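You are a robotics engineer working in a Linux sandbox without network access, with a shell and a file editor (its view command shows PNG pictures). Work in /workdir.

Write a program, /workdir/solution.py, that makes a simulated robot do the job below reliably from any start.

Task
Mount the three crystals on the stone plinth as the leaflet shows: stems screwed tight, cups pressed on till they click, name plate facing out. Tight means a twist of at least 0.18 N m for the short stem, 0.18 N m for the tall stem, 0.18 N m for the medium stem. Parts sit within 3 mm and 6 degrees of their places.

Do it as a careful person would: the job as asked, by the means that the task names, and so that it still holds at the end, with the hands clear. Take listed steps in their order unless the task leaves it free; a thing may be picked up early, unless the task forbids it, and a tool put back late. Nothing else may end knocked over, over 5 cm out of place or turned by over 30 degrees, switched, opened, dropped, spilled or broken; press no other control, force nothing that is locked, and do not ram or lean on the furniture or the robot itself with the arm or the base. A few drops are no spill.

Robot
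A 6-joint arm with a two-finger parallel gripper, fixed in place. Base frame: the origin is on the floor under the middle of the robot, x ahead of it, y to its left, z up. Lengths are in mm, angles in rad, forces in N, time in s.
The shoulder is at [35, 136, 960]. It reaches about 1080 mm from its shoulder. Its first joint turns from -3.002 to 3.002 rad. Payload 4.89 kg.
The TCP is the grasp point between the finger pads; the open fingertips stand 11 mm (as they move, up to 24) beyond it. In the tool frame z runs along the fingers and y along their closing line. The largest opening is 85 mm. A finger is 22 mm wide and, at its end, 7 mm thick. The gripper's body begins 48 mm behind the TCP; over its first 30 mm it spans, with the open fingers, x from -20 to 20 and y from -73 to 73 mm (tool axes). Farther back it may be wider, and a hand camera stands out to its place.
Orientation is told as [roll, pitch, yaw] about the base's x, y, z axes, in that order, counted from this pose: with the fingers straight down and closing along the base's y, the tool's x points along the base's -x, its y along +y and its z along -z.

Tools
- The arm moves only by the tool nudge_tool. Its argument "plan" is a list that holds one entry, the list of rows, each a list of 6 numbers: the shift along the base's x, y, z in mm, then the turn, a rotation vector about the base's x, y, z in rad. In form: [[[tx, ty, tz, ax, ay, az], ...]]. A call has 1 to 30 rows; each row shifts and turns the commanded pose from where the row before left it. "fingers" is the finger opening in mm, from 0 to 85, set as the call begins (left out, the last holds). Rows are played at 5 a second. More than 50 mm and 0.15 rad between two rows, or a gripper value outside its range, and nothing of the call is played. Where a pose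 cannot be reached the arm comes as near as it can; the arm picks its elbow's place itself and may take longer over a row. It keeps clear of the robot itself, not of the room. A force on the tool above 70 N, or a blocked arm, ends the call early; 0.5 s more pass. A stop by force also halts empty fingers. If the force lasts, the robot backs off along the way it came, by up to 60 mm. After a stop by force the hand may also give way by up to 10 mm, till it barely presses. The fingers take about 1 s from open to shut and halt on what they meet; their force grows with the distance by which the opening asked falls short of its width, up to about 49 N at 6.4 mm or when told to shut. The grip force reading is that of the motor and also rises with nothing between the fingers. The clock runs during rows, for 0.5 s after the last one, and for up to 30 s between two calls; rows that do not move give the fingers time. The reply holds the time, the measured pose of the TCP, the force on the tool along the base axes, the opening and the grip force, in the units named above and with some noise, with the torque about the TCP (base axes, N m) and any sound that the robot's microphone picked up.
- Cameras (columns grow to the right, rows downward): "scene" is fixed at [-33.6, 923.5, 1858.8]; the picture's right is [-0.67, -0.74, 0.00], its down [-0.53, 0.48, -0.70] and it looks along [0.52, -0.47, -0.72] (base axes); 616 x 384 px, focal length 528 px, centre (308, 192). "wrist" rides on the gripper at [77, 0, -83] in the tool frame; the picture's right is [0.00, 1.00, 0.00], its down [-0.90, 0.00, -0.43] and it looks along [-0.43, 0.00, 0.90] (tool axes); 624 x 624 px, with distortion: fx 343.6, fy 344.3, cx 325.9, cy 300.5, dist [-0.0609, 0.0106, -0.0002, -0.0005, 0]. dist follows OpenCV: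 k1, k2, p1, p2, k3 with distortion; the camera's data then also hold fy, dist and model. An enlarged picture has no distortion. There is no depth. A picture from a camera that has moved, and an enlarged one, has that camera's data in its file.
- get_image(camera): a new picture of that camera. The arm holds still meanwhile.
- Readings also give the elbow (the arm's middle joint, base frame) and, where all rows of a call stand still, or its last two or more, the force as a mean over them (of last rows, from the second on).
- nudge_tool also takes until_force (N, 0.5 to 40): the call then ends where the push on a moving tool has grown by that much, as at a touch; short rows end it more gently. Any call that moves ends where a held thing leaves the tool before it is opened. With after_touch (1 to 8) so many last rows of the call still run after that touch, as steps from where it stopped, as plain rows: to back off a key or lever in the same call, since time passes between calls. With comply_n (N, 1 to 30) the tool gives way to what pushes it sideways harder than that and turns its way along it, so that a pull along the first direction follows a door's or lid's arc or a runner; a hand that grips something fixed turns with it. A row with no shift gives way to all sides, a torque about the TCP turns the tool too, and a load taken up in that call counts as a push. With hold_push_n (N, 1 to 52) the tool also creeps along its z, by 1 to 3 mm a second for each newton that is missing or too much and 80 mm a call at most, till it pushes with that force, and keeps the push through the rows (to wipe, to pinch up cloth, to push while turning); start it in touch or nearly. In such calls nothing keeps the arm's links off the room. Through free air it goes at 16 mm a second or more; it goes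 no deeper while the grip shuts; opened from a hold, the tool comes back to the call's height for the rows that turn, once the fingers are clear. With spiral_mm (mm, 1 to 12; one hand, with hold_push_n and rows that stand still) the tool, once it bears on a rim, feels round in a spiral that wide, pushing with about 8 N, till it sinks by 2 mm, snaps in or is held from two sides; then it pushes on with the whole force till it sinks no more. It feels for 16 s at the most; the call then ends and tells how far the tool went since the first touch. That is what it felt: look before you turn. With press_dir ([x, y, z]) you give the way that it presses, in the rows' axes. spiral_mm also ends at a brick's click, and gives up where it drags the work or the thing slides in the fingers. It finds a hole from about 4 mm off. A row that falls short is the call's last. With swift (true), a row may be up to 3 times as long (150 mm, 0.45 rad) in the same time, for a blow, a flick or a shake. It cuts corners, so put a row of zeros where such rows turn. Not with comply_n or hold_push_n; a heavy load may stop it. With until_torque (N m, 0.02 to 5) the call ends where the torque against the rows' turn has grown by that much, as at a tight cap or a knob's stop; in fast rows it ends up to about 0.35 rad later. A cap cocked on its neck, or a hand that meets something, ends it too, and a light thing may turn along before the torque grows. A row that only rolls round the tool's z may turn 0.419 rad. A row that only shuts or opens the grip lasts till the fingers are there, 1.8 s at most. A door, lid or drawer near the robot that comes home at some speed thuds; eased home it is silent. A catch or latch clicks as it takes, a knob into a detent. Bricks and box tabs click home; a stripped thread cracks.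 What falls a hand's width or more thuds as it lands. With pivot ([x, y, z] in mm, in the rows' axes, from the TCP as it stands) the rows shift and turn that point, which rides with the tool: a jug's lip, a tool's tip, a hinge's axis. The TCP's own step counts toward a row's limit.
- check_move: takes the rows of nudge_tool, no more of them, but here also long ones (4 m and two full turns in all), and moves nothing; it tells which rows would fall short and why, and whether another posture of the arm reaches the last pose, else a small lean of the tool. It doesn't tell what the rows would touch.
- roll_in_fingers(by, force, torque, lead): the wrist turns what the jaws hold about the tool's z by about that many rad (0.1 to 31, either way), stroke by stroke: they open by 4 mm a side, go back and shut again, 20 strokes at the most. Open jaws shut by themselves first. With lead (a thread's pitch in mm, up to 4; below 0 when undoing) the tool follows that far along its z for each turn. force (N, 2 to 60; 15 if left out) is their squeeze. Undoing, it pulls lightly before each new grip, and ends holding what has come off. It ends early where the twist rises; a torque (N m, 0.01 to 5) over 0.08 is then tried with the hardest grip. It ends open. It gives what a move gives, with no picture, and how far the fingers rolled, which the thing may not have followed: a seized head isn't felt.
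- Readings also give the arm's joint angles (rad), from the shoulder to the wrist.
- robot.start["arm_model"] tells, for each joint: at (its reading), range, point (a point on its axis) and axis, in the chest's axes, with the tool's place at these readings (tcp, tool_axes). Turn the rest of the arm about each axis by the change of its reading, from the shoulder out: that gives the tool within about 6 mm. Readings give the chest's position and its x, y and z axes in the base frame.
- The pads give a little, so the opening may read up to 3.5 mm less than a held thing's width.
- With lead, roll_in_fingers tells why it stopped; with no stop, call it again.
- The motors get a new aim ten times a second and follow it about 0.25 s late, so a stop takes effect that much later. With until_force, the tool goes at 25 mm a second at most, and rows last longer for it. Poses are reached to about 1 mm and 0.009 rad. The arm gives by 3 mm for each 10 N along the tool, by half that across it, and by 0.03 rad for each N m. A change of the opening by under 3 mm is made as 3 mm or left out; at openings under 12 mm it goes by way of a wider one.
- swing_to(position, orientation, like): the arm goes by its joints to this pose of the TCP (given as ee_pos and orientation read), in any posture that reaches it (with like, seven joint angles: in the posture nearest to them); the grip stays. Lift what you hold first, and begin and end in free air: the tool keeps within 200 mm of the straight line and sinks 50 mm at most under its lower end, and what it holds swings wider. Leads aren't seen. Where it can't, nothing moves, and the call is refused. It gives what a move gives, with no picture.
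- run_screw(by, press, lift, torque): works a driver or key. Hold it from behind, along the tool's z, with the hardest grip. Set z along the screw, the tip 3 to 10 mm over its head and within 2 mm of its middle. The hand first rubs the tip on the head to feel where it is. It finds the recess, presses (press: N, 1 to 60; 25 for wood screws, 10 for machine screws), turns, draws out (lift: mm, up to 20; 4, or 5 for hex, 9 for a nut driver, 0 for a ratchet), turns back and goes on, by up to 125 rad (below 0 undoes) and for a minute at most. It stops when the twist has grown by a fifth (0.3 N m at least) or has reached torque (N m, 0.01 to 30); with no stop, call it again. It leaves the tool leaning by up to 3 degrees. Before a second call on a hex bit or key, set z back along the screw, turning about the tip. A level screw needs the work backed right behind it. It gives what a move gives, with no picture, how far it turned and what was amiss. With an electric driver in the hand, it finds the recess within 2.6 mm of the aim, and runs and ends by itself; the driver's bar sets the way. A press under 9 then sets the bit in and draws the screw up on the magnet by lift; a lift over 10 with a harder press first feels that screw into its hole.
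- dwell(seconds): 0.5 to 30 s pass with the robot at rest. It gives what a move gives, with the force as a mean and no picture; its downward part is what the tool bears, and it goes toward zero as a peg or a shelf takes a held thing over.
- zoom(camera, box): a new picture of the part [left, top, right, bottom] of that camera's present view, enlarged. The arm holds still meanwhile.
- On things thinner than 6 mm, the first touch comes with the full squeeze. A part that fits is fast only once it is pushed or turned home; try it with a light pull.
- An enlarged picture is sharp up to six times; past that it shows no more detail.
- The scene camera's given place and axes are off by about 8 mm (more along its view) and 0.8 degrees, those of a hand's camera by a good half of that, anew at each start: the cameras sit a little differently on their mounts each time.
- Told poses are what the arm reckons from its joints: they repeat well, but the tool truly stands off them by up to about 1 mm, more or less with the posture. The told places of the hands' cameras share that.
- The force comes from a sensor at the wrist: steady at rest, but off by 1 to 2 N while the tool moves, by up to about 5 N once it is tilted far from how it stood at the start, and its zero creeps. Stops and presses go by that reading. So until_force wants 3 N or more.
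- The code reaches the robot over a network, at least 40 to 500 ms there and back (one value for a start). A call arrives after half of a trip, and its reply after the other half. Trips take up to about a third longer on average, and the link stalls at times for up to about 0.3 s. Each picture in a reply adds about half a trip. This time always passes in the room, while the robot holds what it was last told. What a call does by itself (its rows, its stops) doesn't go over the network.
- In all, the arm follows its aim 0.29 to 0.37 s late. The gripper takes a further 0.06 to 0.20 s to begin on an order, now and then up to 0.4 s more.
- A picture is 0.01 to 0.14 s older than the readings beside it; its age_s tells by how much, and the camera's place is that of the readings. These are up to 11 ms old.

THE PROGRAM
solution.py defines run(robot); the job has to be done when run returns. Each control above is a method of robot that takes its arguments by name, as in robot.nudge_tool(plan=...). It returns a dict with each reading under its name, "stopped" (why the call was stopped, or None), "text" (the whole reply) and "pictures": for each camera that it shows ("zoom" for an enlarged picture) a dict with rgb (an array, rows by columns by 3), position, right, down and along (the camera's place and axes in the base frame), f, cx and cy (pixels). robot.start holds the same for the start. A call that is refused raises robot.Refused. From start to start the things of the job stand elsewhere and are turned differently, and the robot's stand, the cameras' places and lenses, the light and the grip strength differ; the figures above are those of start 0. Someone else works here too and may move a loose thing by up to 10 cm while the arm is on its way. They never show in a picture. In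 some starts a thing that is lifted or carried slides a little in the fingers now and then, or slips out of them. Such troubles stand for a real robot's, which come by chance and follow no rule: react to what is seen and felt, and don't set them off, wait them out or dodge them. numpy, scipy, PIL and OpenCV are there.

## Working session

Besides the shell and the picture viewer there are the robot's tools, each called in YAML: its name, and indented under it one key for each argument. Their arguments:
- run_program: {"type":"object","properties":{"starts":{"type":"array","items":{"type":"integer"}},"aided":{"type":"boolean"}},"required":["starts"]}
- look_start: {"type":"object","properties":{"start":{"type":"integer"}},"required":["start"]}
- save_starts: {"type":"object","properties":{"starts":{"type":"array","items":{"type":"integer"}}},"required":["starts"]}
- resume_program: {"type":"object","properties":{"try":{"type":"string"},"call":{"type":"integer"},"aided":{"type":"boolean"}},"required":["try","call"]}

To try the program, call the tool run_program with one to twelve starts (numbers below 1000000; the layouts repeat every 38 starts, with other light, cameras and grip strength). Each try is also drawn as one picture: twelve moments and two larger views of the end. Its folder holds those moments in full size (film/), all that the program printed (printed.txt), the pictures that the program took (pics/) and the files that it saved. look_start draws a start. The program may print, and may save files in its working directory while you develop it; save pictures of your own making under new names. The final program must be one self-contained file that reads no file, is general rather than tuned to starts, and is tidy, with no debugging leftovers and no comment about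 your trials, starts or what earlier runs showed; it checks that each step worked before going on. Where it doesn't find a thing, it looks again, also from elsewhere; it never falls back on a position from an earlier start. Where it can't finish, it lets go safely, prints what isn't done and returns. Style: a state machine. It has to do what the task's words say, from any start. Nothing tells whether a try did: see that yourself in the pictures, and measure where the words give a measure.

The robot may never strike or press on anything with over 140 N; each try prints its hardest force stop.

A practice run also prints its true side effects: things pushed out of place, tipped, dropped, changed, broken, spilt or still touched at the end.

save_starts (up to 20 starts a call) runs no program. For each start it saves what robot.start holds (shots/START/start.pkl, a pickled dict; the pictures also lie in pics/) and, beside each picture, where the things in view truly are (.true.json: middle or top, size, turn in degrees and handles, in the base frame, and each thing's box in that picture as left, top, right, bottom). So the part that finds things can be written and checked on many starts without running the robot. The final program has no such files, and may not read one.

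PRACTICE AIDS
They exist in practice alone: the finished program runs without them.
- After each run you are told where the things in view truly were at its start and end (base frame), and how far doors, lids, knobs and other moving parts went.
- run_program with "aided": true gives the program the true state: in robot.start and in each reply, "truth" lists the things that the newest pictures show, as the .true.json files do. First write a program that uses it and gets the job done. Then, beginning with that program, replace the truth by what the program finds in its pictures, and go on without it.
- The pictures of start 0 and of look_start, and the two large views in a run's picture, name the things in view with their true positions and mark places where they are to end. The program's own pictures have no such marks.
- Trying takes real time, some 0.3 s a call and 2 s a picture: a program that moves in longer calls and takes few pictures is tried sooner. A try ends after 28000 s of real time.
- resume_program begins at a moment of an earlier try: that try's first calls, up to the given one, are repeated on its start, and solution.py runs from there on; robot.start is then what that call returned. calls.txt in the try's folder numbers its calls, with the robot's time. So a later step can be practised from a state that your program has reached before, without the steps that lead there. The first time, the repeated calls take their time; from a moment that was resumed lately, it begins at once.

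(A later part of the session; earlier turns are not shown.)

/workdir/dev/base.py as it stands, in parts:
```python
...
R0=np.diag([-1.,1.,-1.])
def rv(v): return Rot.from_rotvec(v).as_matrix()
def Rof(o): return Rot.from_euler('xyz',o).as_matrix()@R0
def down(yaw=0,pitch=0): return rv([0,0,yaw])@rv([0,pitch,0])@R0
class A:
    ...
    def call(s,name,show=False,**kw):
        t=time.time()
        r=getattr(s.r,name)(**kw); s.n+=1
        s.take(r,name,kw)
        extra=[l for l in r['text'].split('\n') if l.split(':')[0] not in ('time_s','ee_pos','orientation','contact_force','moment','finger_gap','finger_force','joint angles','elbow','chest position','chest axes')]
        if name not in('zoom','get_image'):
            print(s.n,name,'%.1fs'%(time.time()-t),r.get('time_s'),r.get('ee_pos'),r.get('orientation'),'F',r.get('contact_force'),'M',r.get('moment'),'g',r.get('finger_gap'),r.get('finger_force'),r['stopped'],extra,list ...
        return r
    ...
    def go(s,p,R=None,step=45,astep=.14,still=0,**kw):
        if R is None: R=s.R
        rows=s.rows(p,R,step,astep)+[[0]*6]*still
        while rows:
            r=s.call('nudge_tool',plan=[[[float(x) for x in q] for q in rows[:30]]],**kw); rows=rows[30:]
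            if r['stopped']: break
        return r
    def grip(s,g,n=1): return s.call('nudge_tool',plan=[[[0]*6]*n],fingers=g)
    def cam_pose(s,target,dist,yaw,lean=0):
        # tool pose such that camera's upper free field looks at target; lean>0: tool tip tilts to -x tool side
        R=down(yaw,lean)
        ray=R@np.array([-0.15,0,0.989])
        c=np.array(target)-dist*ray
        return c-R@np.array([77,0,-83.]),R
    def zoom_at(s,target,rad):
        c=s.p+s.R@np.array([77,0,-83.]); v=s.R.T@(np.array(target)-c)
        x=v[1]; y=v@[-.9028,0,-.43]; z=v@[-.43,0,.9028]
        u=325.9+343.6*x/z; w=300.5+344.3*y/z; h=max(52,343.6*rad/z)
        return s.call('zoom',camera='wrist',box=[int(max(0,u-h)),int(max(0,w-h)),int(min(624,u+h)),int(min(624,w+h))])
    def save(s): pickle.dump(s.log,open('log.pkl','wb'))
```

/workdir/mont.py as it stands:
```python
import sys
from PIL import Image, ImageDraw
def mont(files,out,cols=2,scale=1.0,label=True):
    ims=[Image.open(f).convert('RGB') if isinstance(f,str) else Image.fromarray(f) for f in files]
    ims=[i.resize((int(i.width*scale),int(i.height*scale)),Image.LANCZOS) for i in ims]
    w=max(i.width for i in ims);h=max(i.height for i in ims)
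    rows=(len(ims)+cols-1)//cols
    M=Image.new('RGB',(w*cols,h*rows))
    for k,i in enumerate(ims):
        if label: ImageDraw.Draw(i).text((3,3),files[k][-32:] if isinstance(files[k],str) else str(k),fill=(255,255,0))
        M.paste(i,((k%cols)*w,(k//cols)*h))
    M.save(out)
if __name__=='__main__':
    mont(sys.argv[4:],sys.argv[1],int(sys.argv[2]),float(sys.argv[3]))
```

run_program:
  starts: [0]
  aided: true

```text
start 0: the program ran to its end; ended at 30 s after 21 calls; force stops 0; side effects: none; picture: runs/004_start0/film.png
truly, at the start (base frame, mm): stone plinth middle [781.0, 266.0, 764.0], turned -83.0 degrees; step plate middle [639.0, 263.0, 761.0], turned -68.0 degrees; name plate middle [812.0, 29.0, 765.0], turned -89.0 degrees; rose quartz ball middle [650.0, -35.0, 774.0], turned 91.0 degrees; amethyst point middle [842.0, -109.0, 778.0], turned 43.0 degrees; selenite tower middle [881.0, -93.0, 759.0], turned 24.0 degrees; short stem middle [577.0, 424.0, 753.0], turned -108.0 degrees; claw cup middle [599.0, 521.0, 757.0], turned 3.0 degrees; tall stem middle [827.0, 667.0, 753.0], turned 146.0 degrees; deep cup middle [744.0, 437.0, 756.0], turned 179.0 degrees; medium stem middle [698.0, 657.0, 753.0], turned -166.0 degrees; wide cup middle [833.0, 535.0, 760.0], turned -66.0 degrees; plate rest middle [639.0, 263.0, 749.0], turned -68.0 degrees; crystal board middle [737.0, 28.0, 749.0], turned -89.0 degrees
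truly, at the end (base frame, mm): stone plinth middle [781.0, 266.0, 764.0], turned -83.0 degrees; step plate middle [639.0, 263.0, 761.0], turned -68.0 degrees; name plate middle [812.0, 29.0, 765.0], turned -89.0 degrees; rose quartz ball middle [650.0, -35.0, 774.0], turned 91.0 degrees; selenite tower middle [881.0, -93.0, 759.0], turned 24.0 degrees; short stem middle [577.0, 424.0, 753.0], turned -108.0 degrees; claw cup middle [599.0, 521.0, 757.0], turned 3.0 degrees; tall stem middle [827.0, 667.0, 753.0], turned 146.0 degrees; deep cup middle [744.0, 437.0, 756.0], turned 179.0 degrees; medium stem middle [698.0, 657.0, 753.0], turned -166.0 degrees; wide cup middle [833.0, 535.0, 760.0], turned -66.0 degrees; plate rest middle [639.0, 263.0, 749.0], turned -68.0 degrees; peg board middle [772.0, 534.0, 749.0], turned -92.0 degrees
-0.0, -0.1, 960.0]\nchest axes: [[1.0, 0.0001, 0.0], [-0.0001, 1.0, 0.0], [0.0, 0.0, 1.0]]', 'time_s': 29.9, 'ee_pos': [599.9, 400.2, 1000.0], 'orientation': [0.002, -0.002, 0.002], 'contact_force': [0.4, -0.4, -0.1], 'moment': [0.07, 0.06, -0.03], 'finger_gap': 85.0, 'finger_force': 0.1, 'joint angles': [0.436, 0.436, 0.0, 1.4, 1.84, 1.569, 0.435], 'elbow': [220.0, 82.0, 1345.1], 'chest position': [-0.0, -0.1, 960.0], 'chest axes': [[1.0, 0.0001, 0.0], [-0.0001, 1.0, 0.0], [0.0, 0.0, 1.0]], 'truth': [{'name': 'stone plinth', 'centre': [781.0, 266.0, 764.0], 'size': [260.0, 100.0, 49.0], 'yaw': -83.0, 'tilt': 0, 'foot_top_z': [740.0, 789.0]}, {'name': 'step plate', 'centre': [639.0, 263.0, 761.0], 'size': [220.0, 44.0, 5.0], 'yaw': -68.0, 'tilt': 0, 'foot_top_z': [759.0, 764.0]}, {'name': 'name plate', 'centre': [812.0, 29.0, 765.0], 'size': [90.0, 3.0, 30.0], 'yaw': -89.0, 'tilt': 0, 'foot_top_z': [750.0, 780.0]}, {'name': 'rose quartz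 ball', 'centre': [650.0, -35.0, 774.0], 'size': [48.0, 48.0, 48.0], 'yaw': 91.0, 'tilt': 0, 'foot_top_z': [750.0, 798.0]}, {'name': 'amethyst point', 'centre': [842.0, -109.0, 778.0], 'size': [23.0, 26.0, 76.0], 'yaw': 43.0, 'tilt': 0, 'foot_top_z': [740.0, 816.0]}, {'name': 'selenite tower', 'centre': [881.0, -93.0, 759.0], 'size': [38.0, 38.0, 68.0], 'yaw': 24.0, 'tilt': 91, 'foot_top_z': [733.0, 784.0]}, {'name': 'short stem', 'centre': [577.0, 424.0, 753.0], 'size': [29.0, 29.0, 54.0], 'yaw': -108.0, 'tilt': 95, 'foot_top_z': [734.0, 772.0]}, {'name': 'claw cup', 'centre': [599.0, 521.0, 757.0], 'size': [55.0, 49.0, 34.0], 'yaw': 3.0, 'tilt': 0, 'foot_top_z': [740.0, 774.0]}, {'name': 'tall stem', 'centre': [827.0, 667.0, 753.0], 'size': [29.0, 29.0, 109.0], 'yaw': 146.0, 'tilt': 91, 'foot_top_z': [738.0, 769.0]}, {'name': 'deep cup', 'centre': [744.0, 437.0, 756.0], 'size': [32.0, 32.0, 32.0], 'yaw': 179.0, 'tilt': 90, 'foot_top_z': [739.0, 773.0]}, {'name': 'medium stem', 'centre': [698.0, 657.0, 753.0], 'size': [29.0, 29.0, 79.0], 'yaw': -166.0, 'tilt': 92, 'foot_top_z': [737.0, 770.0]}, {'name': 'wide cup', 'centre': [833.0, 535.0, 760.0], 'size': [44.0, 44.0, 21.0], 'yaw': -66.0, 'tilt': 0, 'foot_top_z': [750.0, 771.0]}, {'name': 'plate rest', 'centre': [639.0, 263.0, 749.0], 'size': [170.0, 60.0, 19.0], 'yaw': -68.0, 'tilt': 0, 'foot_top_z': [740.0, 759.0]}, {'name': 'peg board', 'centre': [772.0, 534.0, 749.0], 'size': [140.0, 200.0, 19.0], 'yaw': -92.0, 'tilt': 0, 'foot_top_z': [740.0, 759.0]}], 'pictures': {}}
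```

```bash
cd /workdir; d=$(ls -d runs/* | tail -1); cat $d/printed.txt; ls $d $d/pics | tr '\n' ' '
```

```text
/workdir/runs/004_start0 2 3.13.15 (main, Aug  5 2026, 12:25:43) [GCC 15.3.0]
1 nudge_tool 1.3s 2.3 [760.9, 265.9, 1056.8] [0.0, 0.0, 0.0] F [-0.3, -0.2, -0.2] M [0.03, -0.05, -0.01] g 85.0 0.0 None ["joints allow a turn about the tool's z of: [2.793, -3.142]"] []
   aim [ 761.   266.  1056.8] [0.183, 0.616, 0.0, 0.976, 1.59, 1.569, 0.183]
3 nudge_tool 0.9s 4.0 [779.1, 266.2, 937.8] [0.002, 0.0, 0.0] F [-0.3, -0.1, -0.1] M [0.01, -0.04, 0.0] g 85.0 0.0 None ["joints allow a turn about the tool's z of: [2.793, -3.142]"] []
   aim [779.  266.  938.1] [0.178, 0.709, 0.0, 1.127, 1.836, 1.569, 0.18]
5 nudge_tool 1.5s 7.1 [748.8, 297.1, 978.3] [-0.002, -0.003, 1.302] F [-0.4, -0.3, -0.4] M [0.06, -0.08, -0.01] g 85.0 0.1 None ["joints allow a turn about the tool's z of: [4.014, -1.92]"] []
   aim [749.6 296.8 977.7] [0.227, 0.639, 0.0, 1.14, 1.784, 1.569, -1.075]
7 nudge_tool 1.5s 10.2 [714.1, 281.8, 977.4] [-0.003, 0.002, 2.593] F [0.7, 0.2, -0.6] M [-0.02, 0.11, -0.02] g 85.0 0.0 None ["joints allow a turn about the tool's z of: [5.411, -0.524]"] []
   aim [713.6 282.5 977.7] [0.216, 0.546, 0.0, 1.293, 1.845, 1.569, -2.377]
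9 nudge_tool 1.6s 13.3 [722.0, 198.8, 998.6] [0.0, -0.396, 1.302] F [0.4, 0.9, -0.2] M [-0.06, 0.04, -0.02] g 85.0 0.1 None ["joints allow a turn about the tool's z of: [4.363, -1.745]"] []
   aim [722.4 199.1 998.9] [-0.04, 0.401, 0.0, 1.531, 2.026, 1.185, -1.325]
11 nudge_tool 2.6s 18.2 [750.2, 235.1, 977.5] [0.002, -0.005, -1.291] F [-0.2, -0.3, -0.1] M [0.03, -0.05, 0.0] g 85.0 0.0 None ["joints allow a turn about the tool's z of: [1.571, -4.363]"] []
   aim [749.6 235.2 977.7] [0.145, 0.588, 0.0, 1.225, 1.815, 1.576, 1.436]
13 nudge_tool 1.6s 21.4 [717.4, 252.4, 1007.1] [0.003, 0.002, -2.601] F [0.3, -0.5, -0.4] M [0.11, 0.03, -0.02] g 85.0 0.0 None ["joints allow a turn about the tool's z of: [0.175, -5.76]"] []
   aim [ 717.4  251.8 1007.4] [0.176, 0.51, 0.0, 1.271, 1.784, 1.574, 2.777]
15 nudge_tool 1.8s 24.4 [721.0, 337.0, 967.7] [0.004, -0.499, -1.309] F [-0.1, -0.9, -0.5] M [0.01, -0.02, 0.01] g 85.0 0.2 None ["joints allow a turn about the tool's z of: [1.222, -4.712]"] []
   aim [721.1 337.7 966.9] [0.445, 0.723, 0.0, 1.079, 1.707, 2.063, 1.777]
17 nudge_tool 1.7s 27.5 [647.3, 266.1, 959.0] [-0.009, -0.602, 0.01] F [0.8, 0.6, -0.3] M [-0.04, 0.08, -0.09] g 85.0 0.1 None ["joints allow a turn about the tool's z of: [2.793, -3.142]"] []
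   aim [646.7 266.  958.4] [0.276, 0.312, 0.0, 1.988, 2.883, 1.73, 0.222]
time_s: 27.5
ee_pos: [647.3, 266.1, 959.0]
orientation: [-0.009, -0.602, 0.01]
contact_force: [0.8, 0.6, -0.3]
moment: [-0.04, 0.08, -0.09]
finger_gap: 85.0
finger_force: 0.1
joint angles: [0.276, 0.312, 0.0, 1.988, 2.883, 1.73, 0.222]
elbow: [183.1, 42.0, 1364.9]
joints allow a turn about the tool's z of: [2.793, -3.142]
chest position: [-0.0, -0.1, 960.0]
chest axes: [[1.0, 0.0, 0.0], [0.0, 1.0, 0.0], [0.0, 0.0, 1.0]]
19 check_move 0.2s None None None F None M None g None None None ['would fall short: row 1 (row 1: joint 3 at its end (1 is at the shoulder); short by 193.0 mm and 0.0 rad; no clear posture reaches the last pose from here)'] []
{'stopped': None, 'text': 'would fall short: row 1 (row 1: joint 3 at its end (1 is at the shoulder); short by 193.0 mm and 0.0 rad; no clear posture reaches the last pose from here)', 'would fall short': 'row 1 (row 1: joint 3 at its end (1 is at the shoulder); short by 193.0 mm and 0.0 rad; no clear posture reaches the last pose from here)', 'truth': [{'name': 'stone plinth', 'centre': [781.0, 266.0, 764.0], 'size': [260.0, 100.0, 49.0], 'yaw': -83.0, 'tilt': 0, 'foot_top_z': [740.0, 789.0]}, {'name': 'step plate', 'centre': [639.0, 263.0, 761.0], 'size': [220.0, 44.0, 5.0], 'yaw': -68.0, 'tilt': 0, 'foot_top_z': [759.0, 764.0]}, {'name': 'name plate', 'centre': [812.0, 29.0, 765.0], 'size': [90.0, 3.0, 30.0], 'yaw': -89.0, 'tilt': 0, 'foot_top_z': [750.0, 780.0]}, {'name': 'rose quartz ball', 'centre': [650.0, -35.0, 774.0], 'size': [48.0, 48.0, 48.0], 'yaw': 91.0, 'tilt': 0, 'foot_top_z': [750.0, 798.0]}, {'name': 'amethyst point', 'centre': [842.0, -109.0, 778.0], 'size': [23.0, 26.0, 76.0], 'yaw': 43.0, 'tilt': 0, 'foot_top_z': [740.0, 816.0]}, {'name':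 'selenite tower', 'centre': [881.0, -93.0, 759.0], 'size': [38.0, 38.0, 68.0], 'yaw': 24.0, 'tilt': 91, 'foot_top_z': [733.0, 784.0]}, {'name': 'short stem', 'centre': [577.0, 424.0, 753.0], 'size': [29.0, 29.0, 54.0], 'yaw': -108.0, 'tilt': 95, 'foot_top_z': [734.0, 772.0]}, {'name': 'claw cup', 'centre': [599.0, 521.0, 757.0], 'size': [55.0, 49.0, 34.0], 'yaw': 3.0, 'tilt': 0, 'foot_top_z': [740.0, 774.0]}, {'name': 'tall stem', 'centre': [827.0, 667.0, 753.0], 'size': [29.0, 29.0, 109.0], 'yaw': 146.0, 'tilt': 91, 'foot_top_z': [738.0, 769.0]}, {'name': 'deep cup', 'centre': [744.0, 437.0, 756.0], 'size': [32.0, 32.0, 32.0], 'yaw': 179.0, 'tilt': 90, 'foot_top_z': [739.0, 773.0]}, {'name': 'medium stem', 'centre': [698.0, 657.0, 753.0], 'size': [29.0, 29.0, 79.0], 'yaw': -166.0, 'tilt': 92, 'foot_top_z': [737.0, 770.0]}, {'name': 'wide cup', 'centre': [833.0, 535.0, 760.0], 'size': [44.0, 44.0, 21.0], 'yaw': -66.0, 'tilt': 0, 'foot_top_z': [750.0, 771.0]}, {'name': 'plate rest', 'centre': [639.0, 263.0, 749.0], 'size': [170.0, 60.0, 19.0], 'yaw': -68.0, 'tilt': 0, 'foot_top_z': [740.0, 759.0]}, {'name': 'crystal board', 'centre': [737.0, 28.0, 749.0], 'size': [140.0, 200.0, 18.0], 'yaw': -89.0, 'tilt': 0, 'foot_top_z': [740.0, 758.0]}, {'name': 'peg board', 'centre': [772.0, 534.0, 749.0], 'size': [140.0, 200.0, 19.0], 'yaw': -92.0, 'tilt': 0, 'foot_top_z': [740.0, 759.0]}, {'name': 'crystal stand leaflet', 'centre': [1003.0, 139.0, 873.0], 'size': [420.0, 193.0, 265.0], 'yaw': -84.0, 'tilt': 0, 'foot_top_z': [740.0, 1005.0]}], 'pictures': {}}
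20 swing_to 1.3s 29.9 [599.9, 400.2, 1000.0] [0.002, -0.002, 0.002] F [0.4, -0.4, -0.1] M [0.07, 0.06, -0.03] g 85.0 0.1 None [] []
{'stopped': None, 'text': 'time_s: 29.9\nee_pos: [599.9, 400.2, 1000.0]\norientation: [0.002, -0.002, 0.002]\ncontact_force: [0.4, -0.4, -0.1]\nmoment: [0.07, 0.06, -0.03]\nfinger_gap: 85.0\nfinger_force: 0.1\njoint angles: [0.436, 0.436, 0.0, 1.4, 1.84, 1.569, 0.435]\nelbow: [220.0, 82.0, 1345.1]\nchest position: [-0.0, -0.1, 960.0]\nchest axes: [[1.0, 0.0001, 0.0], [-0.0001, 1.0, 0.0], [0.0, 0.0, 1.0]]', 'time_s': 29.9, 'ee_pos': [599.9, 400.2, 1000.0], 'orientation': [0.002, -0.002, 0.002], 'contact_force': [0.4, -0.4, -0.1], 'moment': [0.07, 0.06, -0.03], 'finger_gap': 85.0, 'finger_force': 0.1, 'joint angles': [0.436, 0.436, 0.0, 1.4, 1.84, 1.569, 0.435], 'elbow': [220.0, 82.0, 1345.1], 'chest position': [-0.0, -0.1, 960.0], 'chest axes': [[1.0, 0.0001, 0.0], [-0.0001, 1.0, 0.0], [0.0, 0.0, 1.0]], 'truth': [{'name': 'stone plinth', 'centre': [781.0, 266.0, 764.0], 'size': [260.0, 100.0, 49.0], 'yaw': -83.0, 'tilt': 0, 'foot_top_z': [740.0, 789.0]}, {'name': 'step plate', 'centre': [639.0, 263.0, 761.0], 'size': [220.0, 44.0, 5.0], 'yaw': -68.0, 'tilt': 0, 'foot_top_z': [759.0, 764.0]}, {'name': 'name plate', 'centre': [812.0, 29.0, 765.0], 'size': [90.0, 3.0, 30.0], 'yaw': -89.0, 'tilt': 0, 'foot_top_z': [750.0, 780.0]}, {'name': 'rose quartz ball', 'centre': [650.0, -35.0, 774.0], 'size': [48.0, 48.0, 48.0], 'yaw': 91.0, 'tilt': 0, 'foot_top_z': [750.0, 798.0]}, {'name': 'amethyst point', 'centre': [842.0, -109.0, 778.0], 'size': [23.0, 26.0, 76.0], 'yaw': 43.0, 'tilt': 0, 'foot_top_z': [740.0, 816.0]}, {'name': 'selenite tower', 'centre': [881.0, -93.0, 759.0], 'size': [38.0, 38.0, 68.0], 'yaw': 24.0, 'tilt': 91, 'foot_top_z': [733.0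, 784.0]}, {'name': 'short stem', 'centre': [577.0, 424.0, 753.0], 'size': [29.0, 29.0, 54.0], 'yaw': -108.0, 'tilt': 95, 'foot_top_z': [734.0, 772.0]}, {'name': 'claw cup', 'centre': [599.0, 521.0, 757.0], 'size': [55.0, 49.0, 34.0], 'yaw': 3.0, 'tilt': 0, 'foot_top_z': [740.0, 774.0]}, {'name': 'tall stem', 'centre': [827.0, 667.0, 753.0], 'size': [29.0, 29.0, 109.0], 'yaw': 146.0, 'tilt': 91, 'foot_top_z': [738.0, 769.0]}, {'name': 'deep cup', 'centre': [744.0, 437.0, 756.0], 'size': [32.0, 32.0, 32.0], 'yaw': 179.0, 'tilt': 90, 'foot_top_z': [739.0, 773.0]}, {'name': 'medium stem', 'centre': [698.0, 657.0, 753.0], 'size': [29.0, 29.0, 79.0], 'yaw': -166.0, 'tilt': 92, 'foot_top_z': [737.0, 770.0]}, {'name': 'wide cup', 'centre': [833.0, 535.0, 760.0], 'size': [44.0, 44.0, 21.0], 'yaw': -66.0, 'tilt': 0, 'foot_top_z': [750.0, 771.0]}, {'name': 'plate rest', 'centre': [639.0, 263.0, 749.0], 'size': [170.0, 60.0, 19.0], 'yaw': -68.0, 'tilt': 0, 'foot_top_z': [740.0, 759.0]}, {'name': 'peg board', 'centre': [772.0, 534.0, 749.0], 'size': [140.0, 200.0, 19.0], 'yaw': -92.0, 'tilt': 0, 'foot_top_z': [740.0, 759.0]}], 'pictures': {}}
runs/004_start0: calls.txt film film.png log.pkl pics printed.txt solution.py  runs/004_start0/pics: 000_scene.json 000_scene.png 000_wrist.json 000_wrist.png 002_zoom.json 002_zoom.png 004_zoom.json 004_zoom.png 007_zoom.json 007_zoom.png 009_zoom.json 009_zoom.png 012_zoom.json 012_zoom.png 014_zoom.json 014_zoom.png 017_zoom.json 017_zoom.png 020_zoom.json 020_zoom.png 022_zoom.json 022_zoom.png 026_wrist.json 026_wrist.png 
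```

```bash
cd /workdir; python3 mont.py /tmp/m.png 5 0.6 runs/004_start0/pics/0*zoom.png runs/004_start0/pics/026_wrist.png
python3 - <<'EOF'
import sys; sys.path.insert(0,'dev')
from base import *
import json,glob
L=pickle.load(open('runs/004_start0/log.pkl','rb'))
fs=sorted(glob.glob('runs/004_start0/pics/*zoom.json'))
moves=[r for n,k,r in L if n=='nudge_tool']
for f,r in zip(fs,moves):
    c=json.load(open(f)); R=Rof(r['orientation']); p=np.array(r['ee_pos'])
    print((R.T@(c['position']-p)).round(2),(R.T@np.array([c['right'],c['down'],c['along']]).T).T.round(4).ravel(),c['f'])
EOF
```

```text
[ 77.1  -0.5 -82.1] [ 1.000e-04  1.000e+00 -7.000e-04 -9.030e-01 -2.000e-04 -4.296e-01
 -4.296e-01  7.000e-04  9.030e-01] 825.0
[ 76.9    0.26 -82.2 ] [ 0.000e+00  1.000e+00  1.100e-03 -9.027e-01  5.000e-04 -4.301e-01
 -4.301e-01 -1.000e-03  9.027e-01] 567.6
[ 7.730e+01  5.000e-02 -8.223e+01] [-7.000e-04  1.000e+00 -3.000e-04 -9.025e-01 -8.000e-04 -4.306e-01
 -4.306e-01 -1.000e-04  9.025e-01] 621.3
[ 76.86  -0.36 -81.95] [ 1.3000e-03  1.0001e+00  5.0000e-04 -9.0270e-01  1.4000e-03 -4.3010e-01
 -4.3020e-01  1.0000e-04  9.0280e-01] 574.9
[ 7.685e+01 -4.000e-02 -8.210e+01] [ 1.400e-03  1.000e+00 -5.000e-04 -9.029e-01  1.000e-03 -4.298e-01
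 -4.298e-01  9.000e-04  9.030e-01] 694.8
[ 76.91   0.12 -82.19] [ 0.000e+00  1.000e+00  7.000e-04 -9.025e-01  3.000e-04 -4.307e-01
 -4.307e-01 -7.000e-04  9.026e-01] 619.0
[ 7.679e+01  5.000e-02 -8.205e+01] [ 5.000e-04  9.999e-01 -6.000e-04 -9.022e-01  2.000e-04 -4.313e-01
 -4.313e-01  7.000e-04  9.022e-01] 635.5
[ 76.66   0.27 -81.76] [ 2.0000e-04  1.0001e+00  5.0000e-04 -9.0240e-01  4.0000e-04 -4.3100e-01
 -4.3100e-01 -4.0000e-04  9.0240e-01] 628.5
[ 7.699e+01 -4.000e-02 -8.202e+01] [-3.000e-04  1.000e+00  1.000e-04 -9.030e-01 -3.000e-04 -4.297e-01
 -4.297e-01 -2.000e-04  9.030e-01] 689.5
```

View /tmp/m.png

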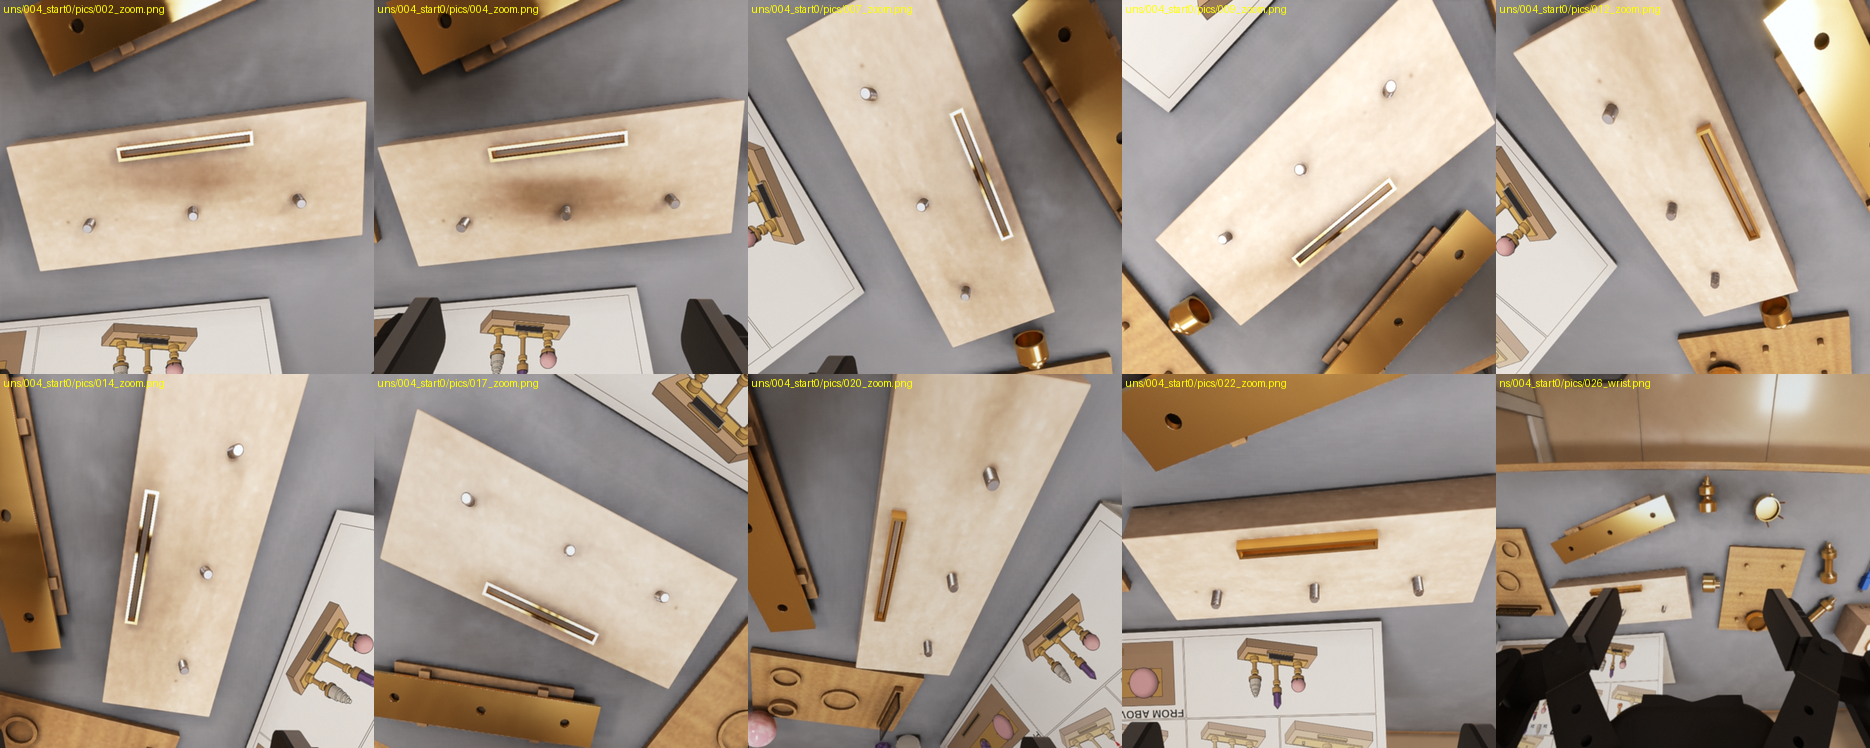

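```bash
cd /workdir; cat >> dev/base.py <<'EOF'
_lf=None
def print(*a,**k):
    global _lf
    import builtins,os
    if 'runs/' not in os.getcwd(): return builtins.print(*a,**k)
    if _lf is None: _lf=open('log.txt','w')
    builtins.print(*a,file=_lf,flush=True)
EOF
cat > dev/e2.py <<'EOF'
def run(robot):
    a=A(robot)
    T=a.truth
    for n,rad,views in [('short stem',38,[(0,0),(0,-.9)]),('claw cup',38,[(0,0),(0,-.7),(0,-1.15)]),('medium stem',50,[(0,0),(0.3,-.9)]),('tall stem',65,[(.7,-.45)]),('wide cup',32,[(.5,-.25),(0.5,-1.)]),('deep cup',30,[(0,0),(1.57,-.8),(-1.57,-.9)]),
        ('step plate',130,[(0,0),(0,-.6)]),('stone plinth',60,[(0,0),(0,-.9)]),('name plate',65,[(0,0),(0,-.9)]),('rose quartz ball',35,[(0,0)]),('amethyst point',50,[(0,0),(0,-1.1)]),('selenite tower',50,[(0,0),(-1.2,-.6)])]:
        c=np.array(T[n]['centre'])
        for yaw,lean in views:
            p,R=a.cam_pose(c,250 if lean>-.5 else 300,yaw,lean)
            r=a.go(p,R,still=2)
            r=a.zoom_at(c,rad)
            pickle.dump(dict(r['pictures']['zoom']),open('%s_%d.pkl'%(n.replace(' ','_'),views.index((yaw,lean))),'wb'))
    a.go([600,200,1000],down())
    for g in (85,60,40,25,0):
        a.grip(g); a.call('get_image',camera='wrist')
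    a.save()
EOF
cat dev/base.py dev/e2.py > solution.py
```

```text
(no output)
```

run_program:
  starts: [0]
  aided: true

```text
start 0: the program ran to its end; ended at 78 s after 59 calls; force stops 0; side effects: none; picture: runs/005_start0/film.png
truly, at the start (base frame, mm): stone plinth middle [781.0, 266.0, 764.0], turned -83.0 degrees; step plate middle [639.0, 263.0, 761.0], turned -68.0 degrees; name plate middle [812.0, 29.0, 765.0], turned -89.0 degrees; rose quartz ball middle [650.0, -35.0, 774.0], turned 91.0 degrees; amethyst point middle [842.0, -109.0, 778.0], turned 43.0 degrees; selenite tower middle [881.0, -93.0, 759.0], turned 24.0 degrees; short stem middle [577.0, 424.0, 753.0], turned -108.0 degrees; claw cup middle [599.0, 521.0, 757.0], turned 3.0 degrees; tall stem middle [827.0, 667.0, 753.0], turned 146.0 degrees; deep cup middle [744.0, 437.0, 756.0], turned 179.0 degrees; medium stem middle [698.0, 657.0, 753.0], turned -166.0 degrees; wide cup middle [833.0, 535.0, 760.0], turned -66.0 degrees; plate rest middle [639.0, 263.0, 749.0], turned -68.0 degrees; crystal board middle [737.0, 28.0, 749.0], turned -89.0 degrees
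truly, at the end (base frame, mm): stone plinth middle [781.0, 266.0, 764.0], turned -83.0 degrees; step plate middle [639.0, 263.0, 761.0], turned -68.0 degrees; name plate middle [812.0, 29.0, 765.0], turned -89.0 degrees; rose quartz ball middle [650.0, -35.0, 774.0], turned 91.0 degrees; amethyst point middle [842.0, -109.0, 778.0], turned 43.0 degrees; selenite tower middle [881.0, -93.0, 759.0], turned 24.0 degrees; short stem middle [577.0, 424.0, 753.0], turned -108.0 degrees; claw cup middle [599.0, 521.0, 757.0], turned 3.0 degrees; tall stem middle [827.0, 667.0, 753.0], turned 146.0 degrees; deep cup middle [744.0, 437.0, 756.0], turned 179.0 degrees; medium stem middle [698.0, 657.0, 753.0], turned -166.0 degrees; wide cup middle [833.0, 535.0, 760.0], turned -66.0 degrees; plate rest middle [639.0, 263.0, 749.0], turned -68.0 degrees; crystal board middle [737.0, 28.0, 749.0], turned -89.0 degrees; crystal stand leaflet middle [1003.0, 139.0, 873.0], turned -84.0 degrees
```

```bash
cd /workdir; d=$(ls -d runs/* | tail -1); cut -c1-150 $d/log.txt | tail -7;  python3 mont.py /tmp/m.png 6 0.52 $d/pics/*zoom.png
```

```text
47 nudge_tool 1.7s 68.0 [846.0, -5.5, 953.3] [0.003, -0.599, -1.194] F [-0.1, -1.0, -1.3] M [-0.03, -0.07, 0.01] g 85.0 0.1 None ['mean force: [-0.17,
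49 nudge_tool 1.6s 70.8 [599.8, 200.8, 1000.0] [-0.007, -0.004, -0.004] F [0.3, -0.5, 0.1] M [0.11, 0.03, 0.0] g 85.0 0.1 None ["joints allow a turn a
50 nudge_tool 0.7s 71.8 [600.2, 200.5, 1000.0] [-0.005, -0.002, -0.005] F [0.4, -0.5, -0.1] M [0.1, 0.05, 0.01] g 85.0 0.1 None ['mean force: [0.39, -
52 nudge_tool 0.7s 73.3 [600.2, 200.5, 1000.0] [-0.005, -0.002, -0.005] F [0.4, -0.3, 0.2] M [0.07, 0.05, 0.01] g 60.5 0.0 None ['mean force: [0.39, -
54 nudge_tool 0.6s 74.6 [600.2, 200.5, 1000.0] [-0.005, -0.002, -0.005] F [0.3, -0.3, 0.0] M [0.07, 0.02, 0.01] g 40.6 0.1 None ['mean force: [0.37, -
56 nudge_tool 0.7s 76.0 [600.2, 200.5, 1000.0] [-0.005, -0.002, -0.005] F [0.5, -0.3, 0.1] M [0.07, 0.06, 0.0] g 25.4 0.0 None ['mean force: [0.38, -0
58 nudge_tool 0.8s 77.5 [600.2, 200.5, 1000.0] [-0.005, -0.002, -0.005] F [0.3, -0.2, -0.1] M [0.06, 0.03, 0.01] g 0.0 35.9 None ['mean force: [0.36, 
```

View /tmp/m.png

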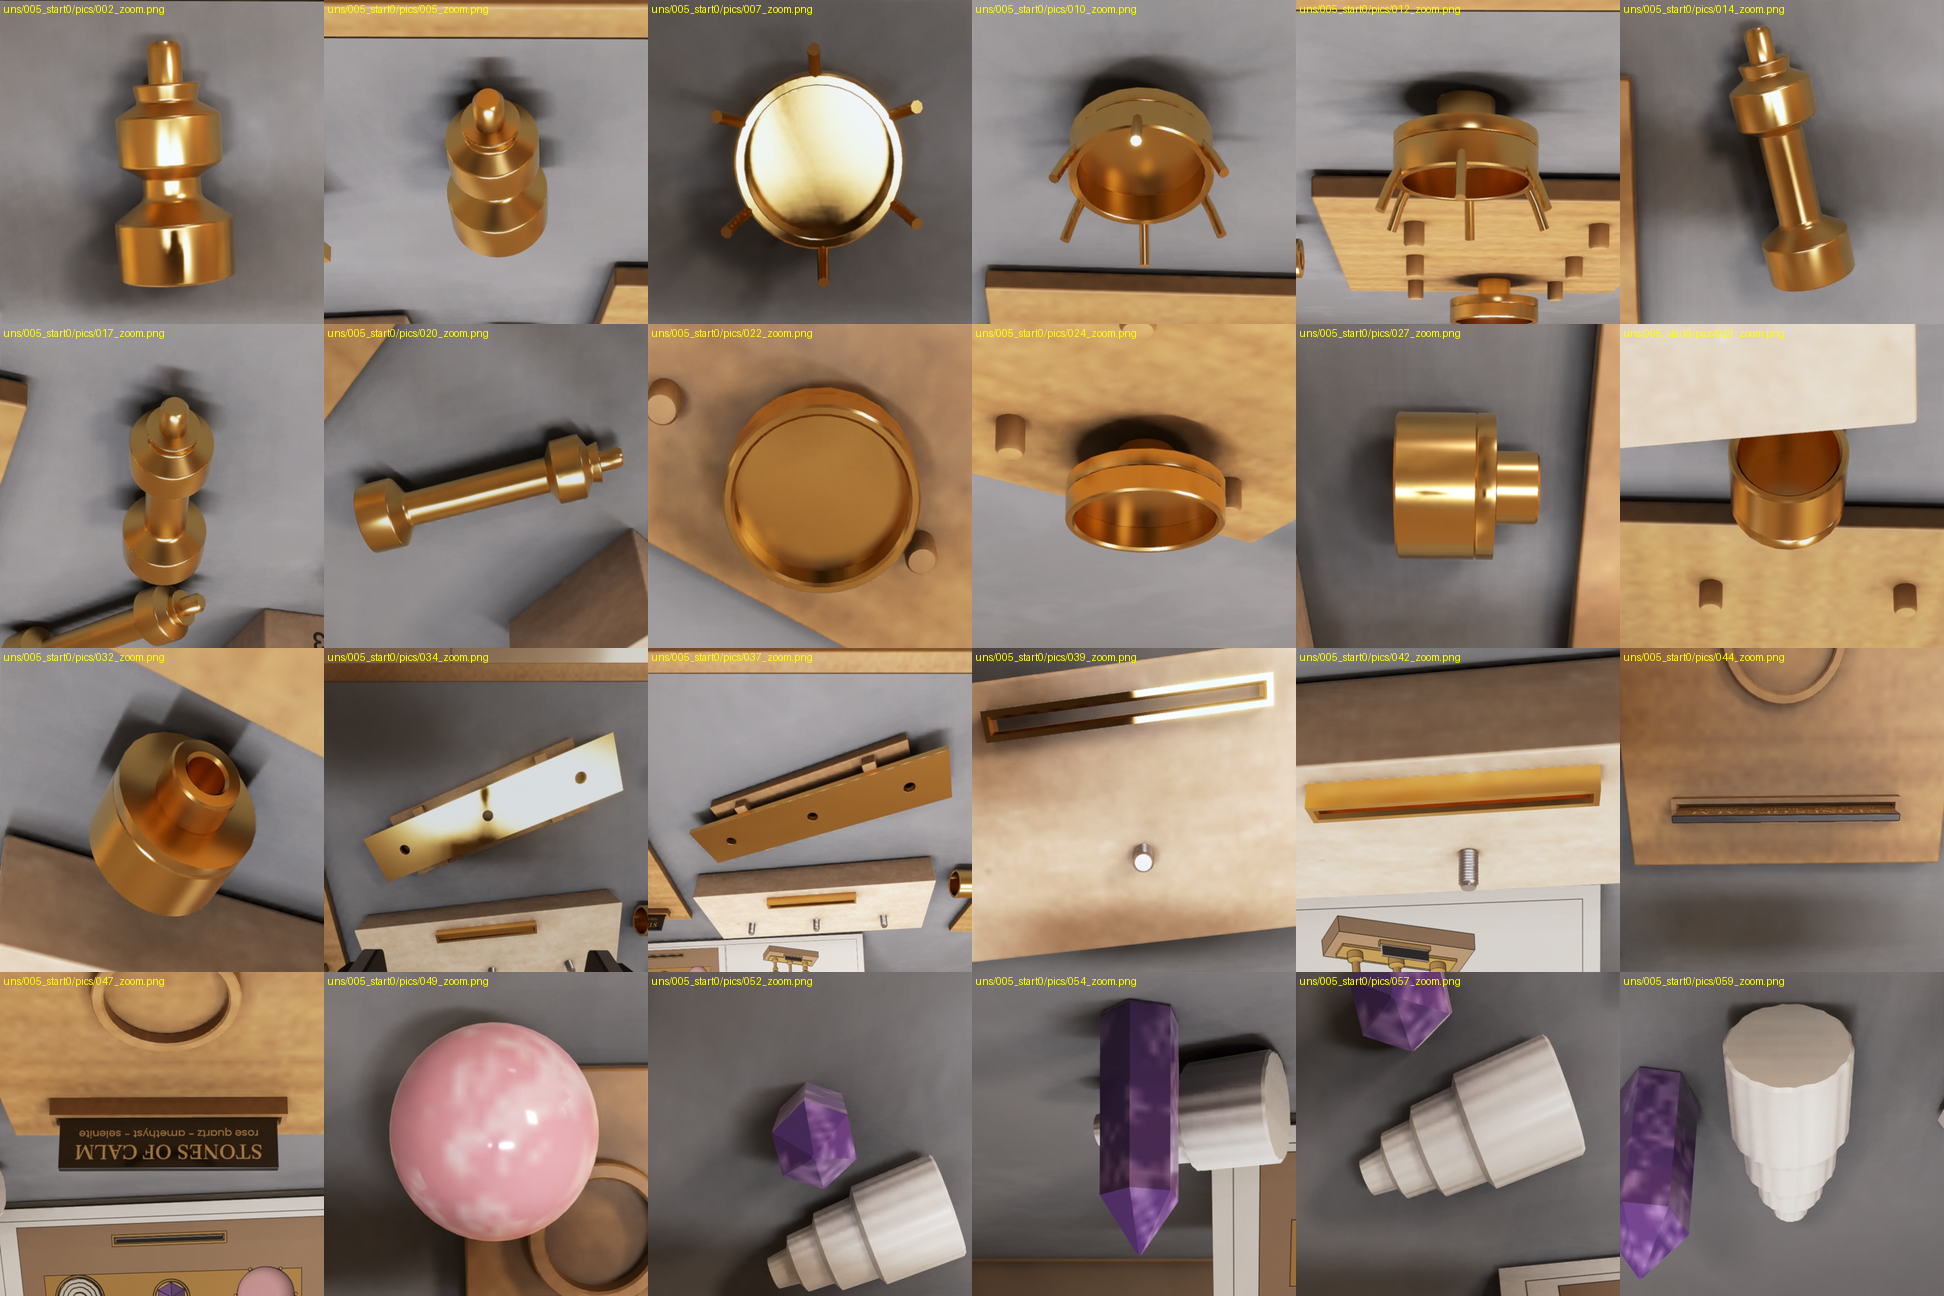

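```bash
cd /workdir; cat > dev/meas.py <<'EOF'
import sys; sys.path.insert(0,'/workdir/dev')
from base import *
import json,glob,cv2
from PIL import Image
from scipy.optimize import least_squares
from scipy.ndimage import map_coordinates
class V:
    def __init__(s,f):
        c=json.load(open(f[:-4]+'.json')); s.rgb=np.array(Image.open(f).convert('RGB'))
        s.c0=np.array(c['position']); s.R0=Rot.from_matrix(np.array([c['right'],c['down'],c['along']]).T).as_matrix()
        s.f=c['f']; s.cx=c['cx']; s.cy=c['cy']; s.set(np.zeros(7))
    def set(s,m):
        s.c=s.c0+s.R0@m[:3]; s.R=s.R0@rv(m[3:6]); s.k=1+m[6]
    def pr(s,P):
        q=(P-s.c)@s.R
        return q[...,:2]/q[...,2:]*s.f*s.k+[s.cx-.5,s.cy-.5]
    def ortho(s,o,e1,e2,h1,h2,res):
        a,b=np.meshgrid(np.arange(-h1,h1,res),np.arange(-h2,h2,res))
        uv=s.pr(np.array(o)+a[...,None]*np.array(e1)+b[...,None]*np.array(e2)).astype(np.float32)
        return cv2.remap(s.rgb,uv[...,0],uv[...,1],cv2.INTER_CUBIC)
def grid(im,h1,h2,res,step=5,lab=10):
    im=im.copy(); o=im.copy()
    for x in np.arange(-(h1//step)*step,h1,step):
        u=int(round((x+h1)/res)); cv2.line(o,(u,0),(u,im.shape[0]),(0,255,255),1)
        if x%lab==0: cv2.putText(im,'%d'%x,(u+1,10),0,.35,(0,255,0),1);cv2.putText(o,'%d'%x,(u+1,10),0,.35,(0,255,0),1)
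    for x in np.arange(-(h2//step)*step,h2,step):
        u=int(round((x+h2)/res)); cv2.line(o,(0,u),(im.shape[1],u),(0,255,255),1)
        if x%lab==0: cv2.putText(im,'%d'%x,(1,u-1),0,.35,(0,255,0),1);cv2.putText(o,'%d'%x,(1,u-1),0,.35,(0,255,0),1)
    return cv2.addWeighted(im,.7,o,.3,0)
def snap(v,P,T,w):
    uv=v.pr(P); t=v.pr(P+T*.1)-uv; t/=np.linalg.norm(t,axis=1)[:,None]; n=t[:,::-1]*[1,-1]
    s=np.arange(-w,w+.01,.5); q=uv[:,None]+s[None,:,None]*n[:,None]
    ok=((q>2)&(q<621)).all((1,2))
    im=cv2.GaussianBlur(v.rgb.astype(np.float32),(0,0),.8)
    I=cv2.remap(im,q[...,0].astype(np.float32),q[...,1].astype(np.float32),cv2.INTER_LINEAR)
    g=np.linalg.norm(I[:,2:]-I[:,:-2],axis=2); k=np.clip(g.argmax(1),1,g.shape[1]-2); i=np.arange(len(P))
    a,b,c=g[i,k-1],g[i,k],g[i,k+1]
    off=s[k+1]+.5*np.clip(.5*(a-c)/(a-2*b+c-1e-6),-1,1)
    return uv+off[:,None]*n,n,ok&(b>6)
def rect(hx,hy,z,step=5):
    P=[];T=[]
    for s in(-1,1):
        for x in np.arange(-hx+2,hx-1,step): P.append([x,s*hy,z]);T.append([1,0,0])
        for y in np.arange(-hy+2,hy-1,step): P.append([s*hx,y,z]);T.append([0,1,0])
    return np.array(P,float),np.array(T,float)
if __name__=='__main__':
    vs=[V(f) for f in sorted(glob.glob('runs/004_start0/pics/*zoom.png'))]
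    P0,T0=rect(130,50,0)
    for freef in (0,1):
        x=np.array([781,266,775,np.radians(-83),0,0,0,0,0,0,0.])
        for w in (25,12,6,3,3):
            D=[]
            for v in vs:
                v.set(x[4:]); R=rv([0,0,x[3]]); D.append(snap(v,P0@R.T+x[:3],T0@R.T,w))
            def res(x,split=False):
                o=[];R=rv([0,0,x[3]])
                for v,(q,n,ok) in zip(vs,D):
                    v.set(x[4:]); o.append(((v.pr(P0@R.T+x[:3])-q)*n).sum(1)[ok])
                return o if split else np.concatenate(o+[[x[10]*(1 if freef else 1e5)]])
            x=least_squares(res,x,loss='cauchy',f_scale=w/6).x
        print(x.round(4),[round(float(np.median(abs(r))),2) for r in res(x,True)])
        if not freef: np.save('/tmp/cal0.npy',x)
    x=np.load('/tmp/cal0.npy'); R=rv([0,0,x[3]]); ims=[]
    for i,z in ((0,0),(0,14),(8,0),(1,8)):
        v=vs[i]; v.set(x[4:]); ims.append(grid(v.ortho(x[:3]+[0,0,z],R[:,0],R[:,1],100,55,.22),100,55,.22))
    Image.fromarray(np.vstack([np.hstack(ims[:2]),np.hstack(ims[2:])])).save('/tmp/m.png')
EOF
python3 dev/meas.py
```

```text
[ 7.805920e+02  2.668692e+02  7.733839e+02 -1.442400e+00 -1.098300e+00
  2.074600e+00 -3.777500e+00  3.000000e-04 -1.000000e-04 -7.000000e-03
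  0.000000e+00] [0.18, 0.23, 0.11, 0.31, 0.11, 0.13, 0.31, 0.24, 0.27]
[ 7.805989e+02  2.668694e+02  7.733195e+02 -1.442500e+00 -1.099000e+00
  2.093100e+00 -3.920600e+00  4.000000e-04 -1.000000e-04 -7.000000e-03
  8.000000e-04] [0.21, 0.21, 0.13, 0.29, 0.11, 0.12, 0.31, 0.23, 0.3]
```

View /tmp/m.png

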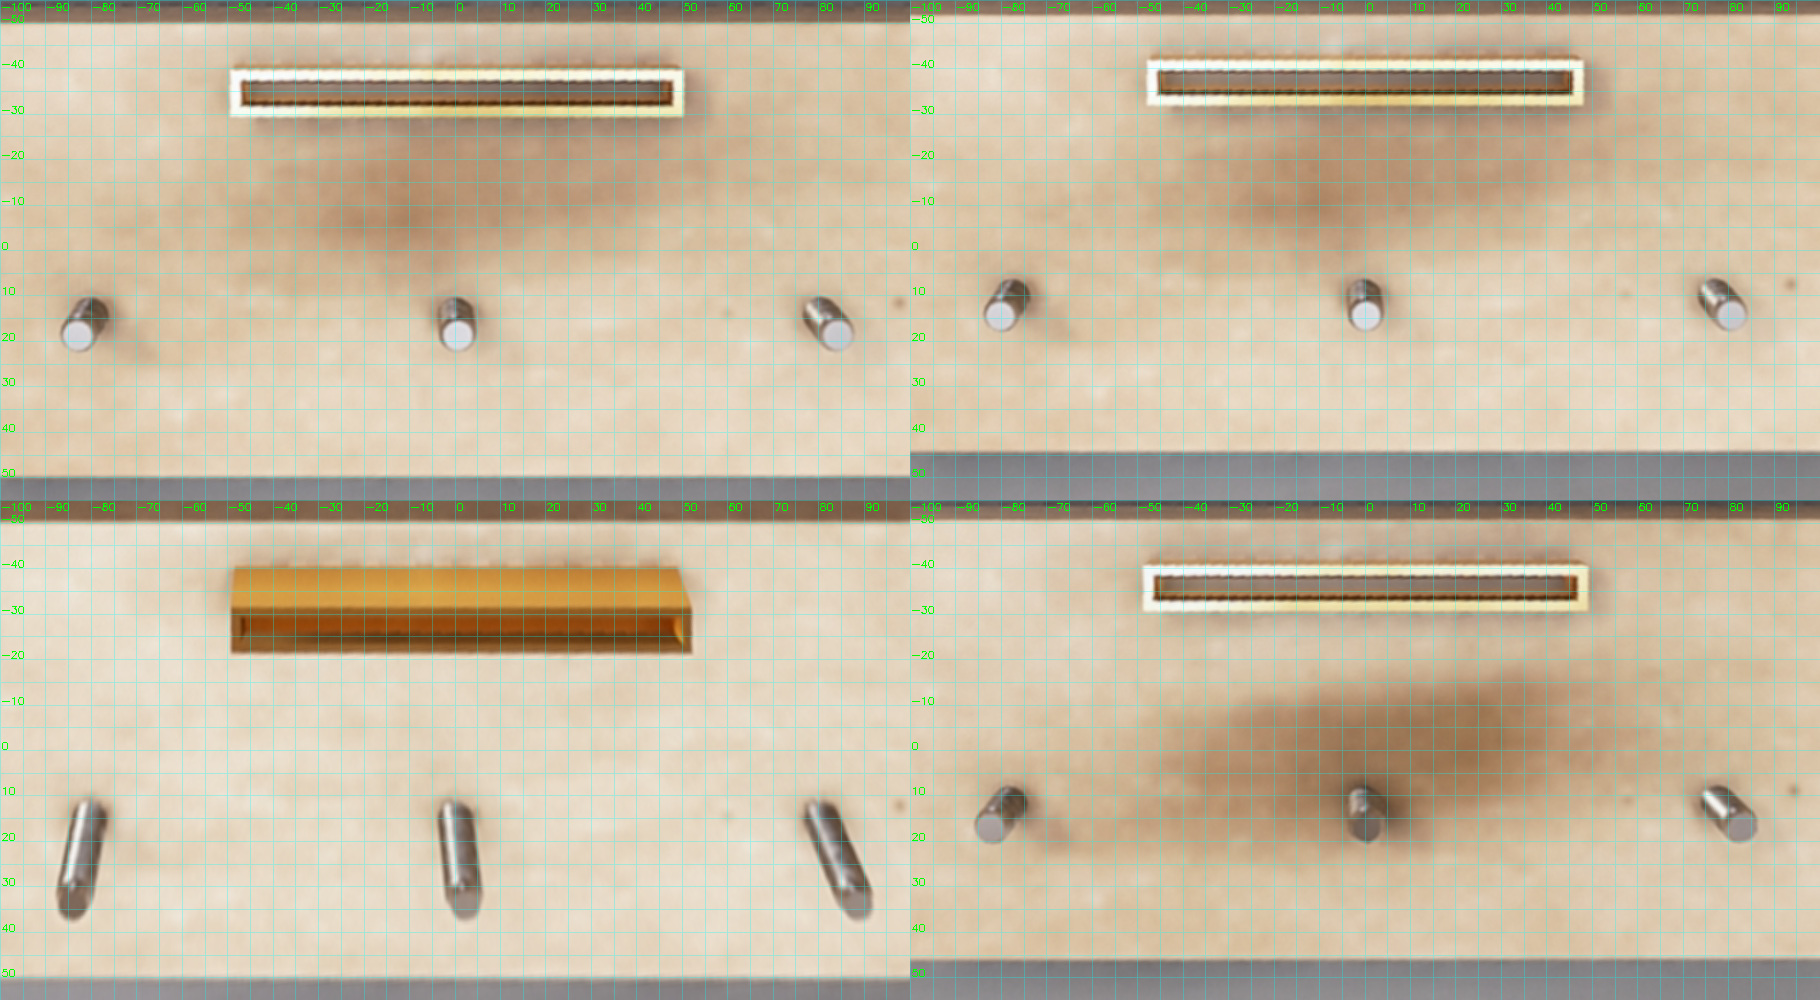

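```bash
cd /workdir; cat > dev/meas2.py <<'EOF'
from meas import *
x=np.load('/tmp/cal0.npy')
fs=sorted(glob.glob('/workdir/runs/005_start0/pics/*zoom.png'))
def ax(yaw,tilt): 
    y,t=np.radians([yaw,tilt]); return np.array([np.cos(y)*np.sin(t),np.sin(y)*np.sin(t),np.cos(t)])
def side(i,c,a,h1=45,h2=30,res=.1):
    v=V(fs[i]); v.set(x[4:]); c=np.array(c,float)+[0,.5,-.6]; e=np.cross(a,v.c-c); e/=np.linalg.norm(e)
    d=v.c-c
    print(i,'cam along',(d@a).round(1),'perp',np.linalg.norm(d-(d@a)*a).round(1))
    return grid(v.ortho(c,a,e,h1,h2,res),h1,h2,res)
if __name__=='__main__':
    ims=[side(0,[577,424,753],ax(183,95),45,22),side(5,[698,657,753],ax(-166,92),45,22),side(10,[744,437,756],ax(-90,90),45,22),side(22,[881,-93,759],ax(-67,91),45,22),
      side(4,[599,521,757],ax(0,0)),side(21,[842,-109,778],ax(0,0))]
    Image.fromarray(np.vstack([np.hstack(ims[i:i+2]) for i in (0,2,4)])).save('/tmp/m.png')
EOF
cd dev; python3 meas2.py
```

```text
0 cam along 15.0 perp 253.2
5 cam along 61.2 perp 243.0
10 cam along 1.5 perp 252.2
22 cam along -17.3 perp 254.1
4 cam along 81.8 perp 292.1
21 cam along 97.3 perp 287.0
```

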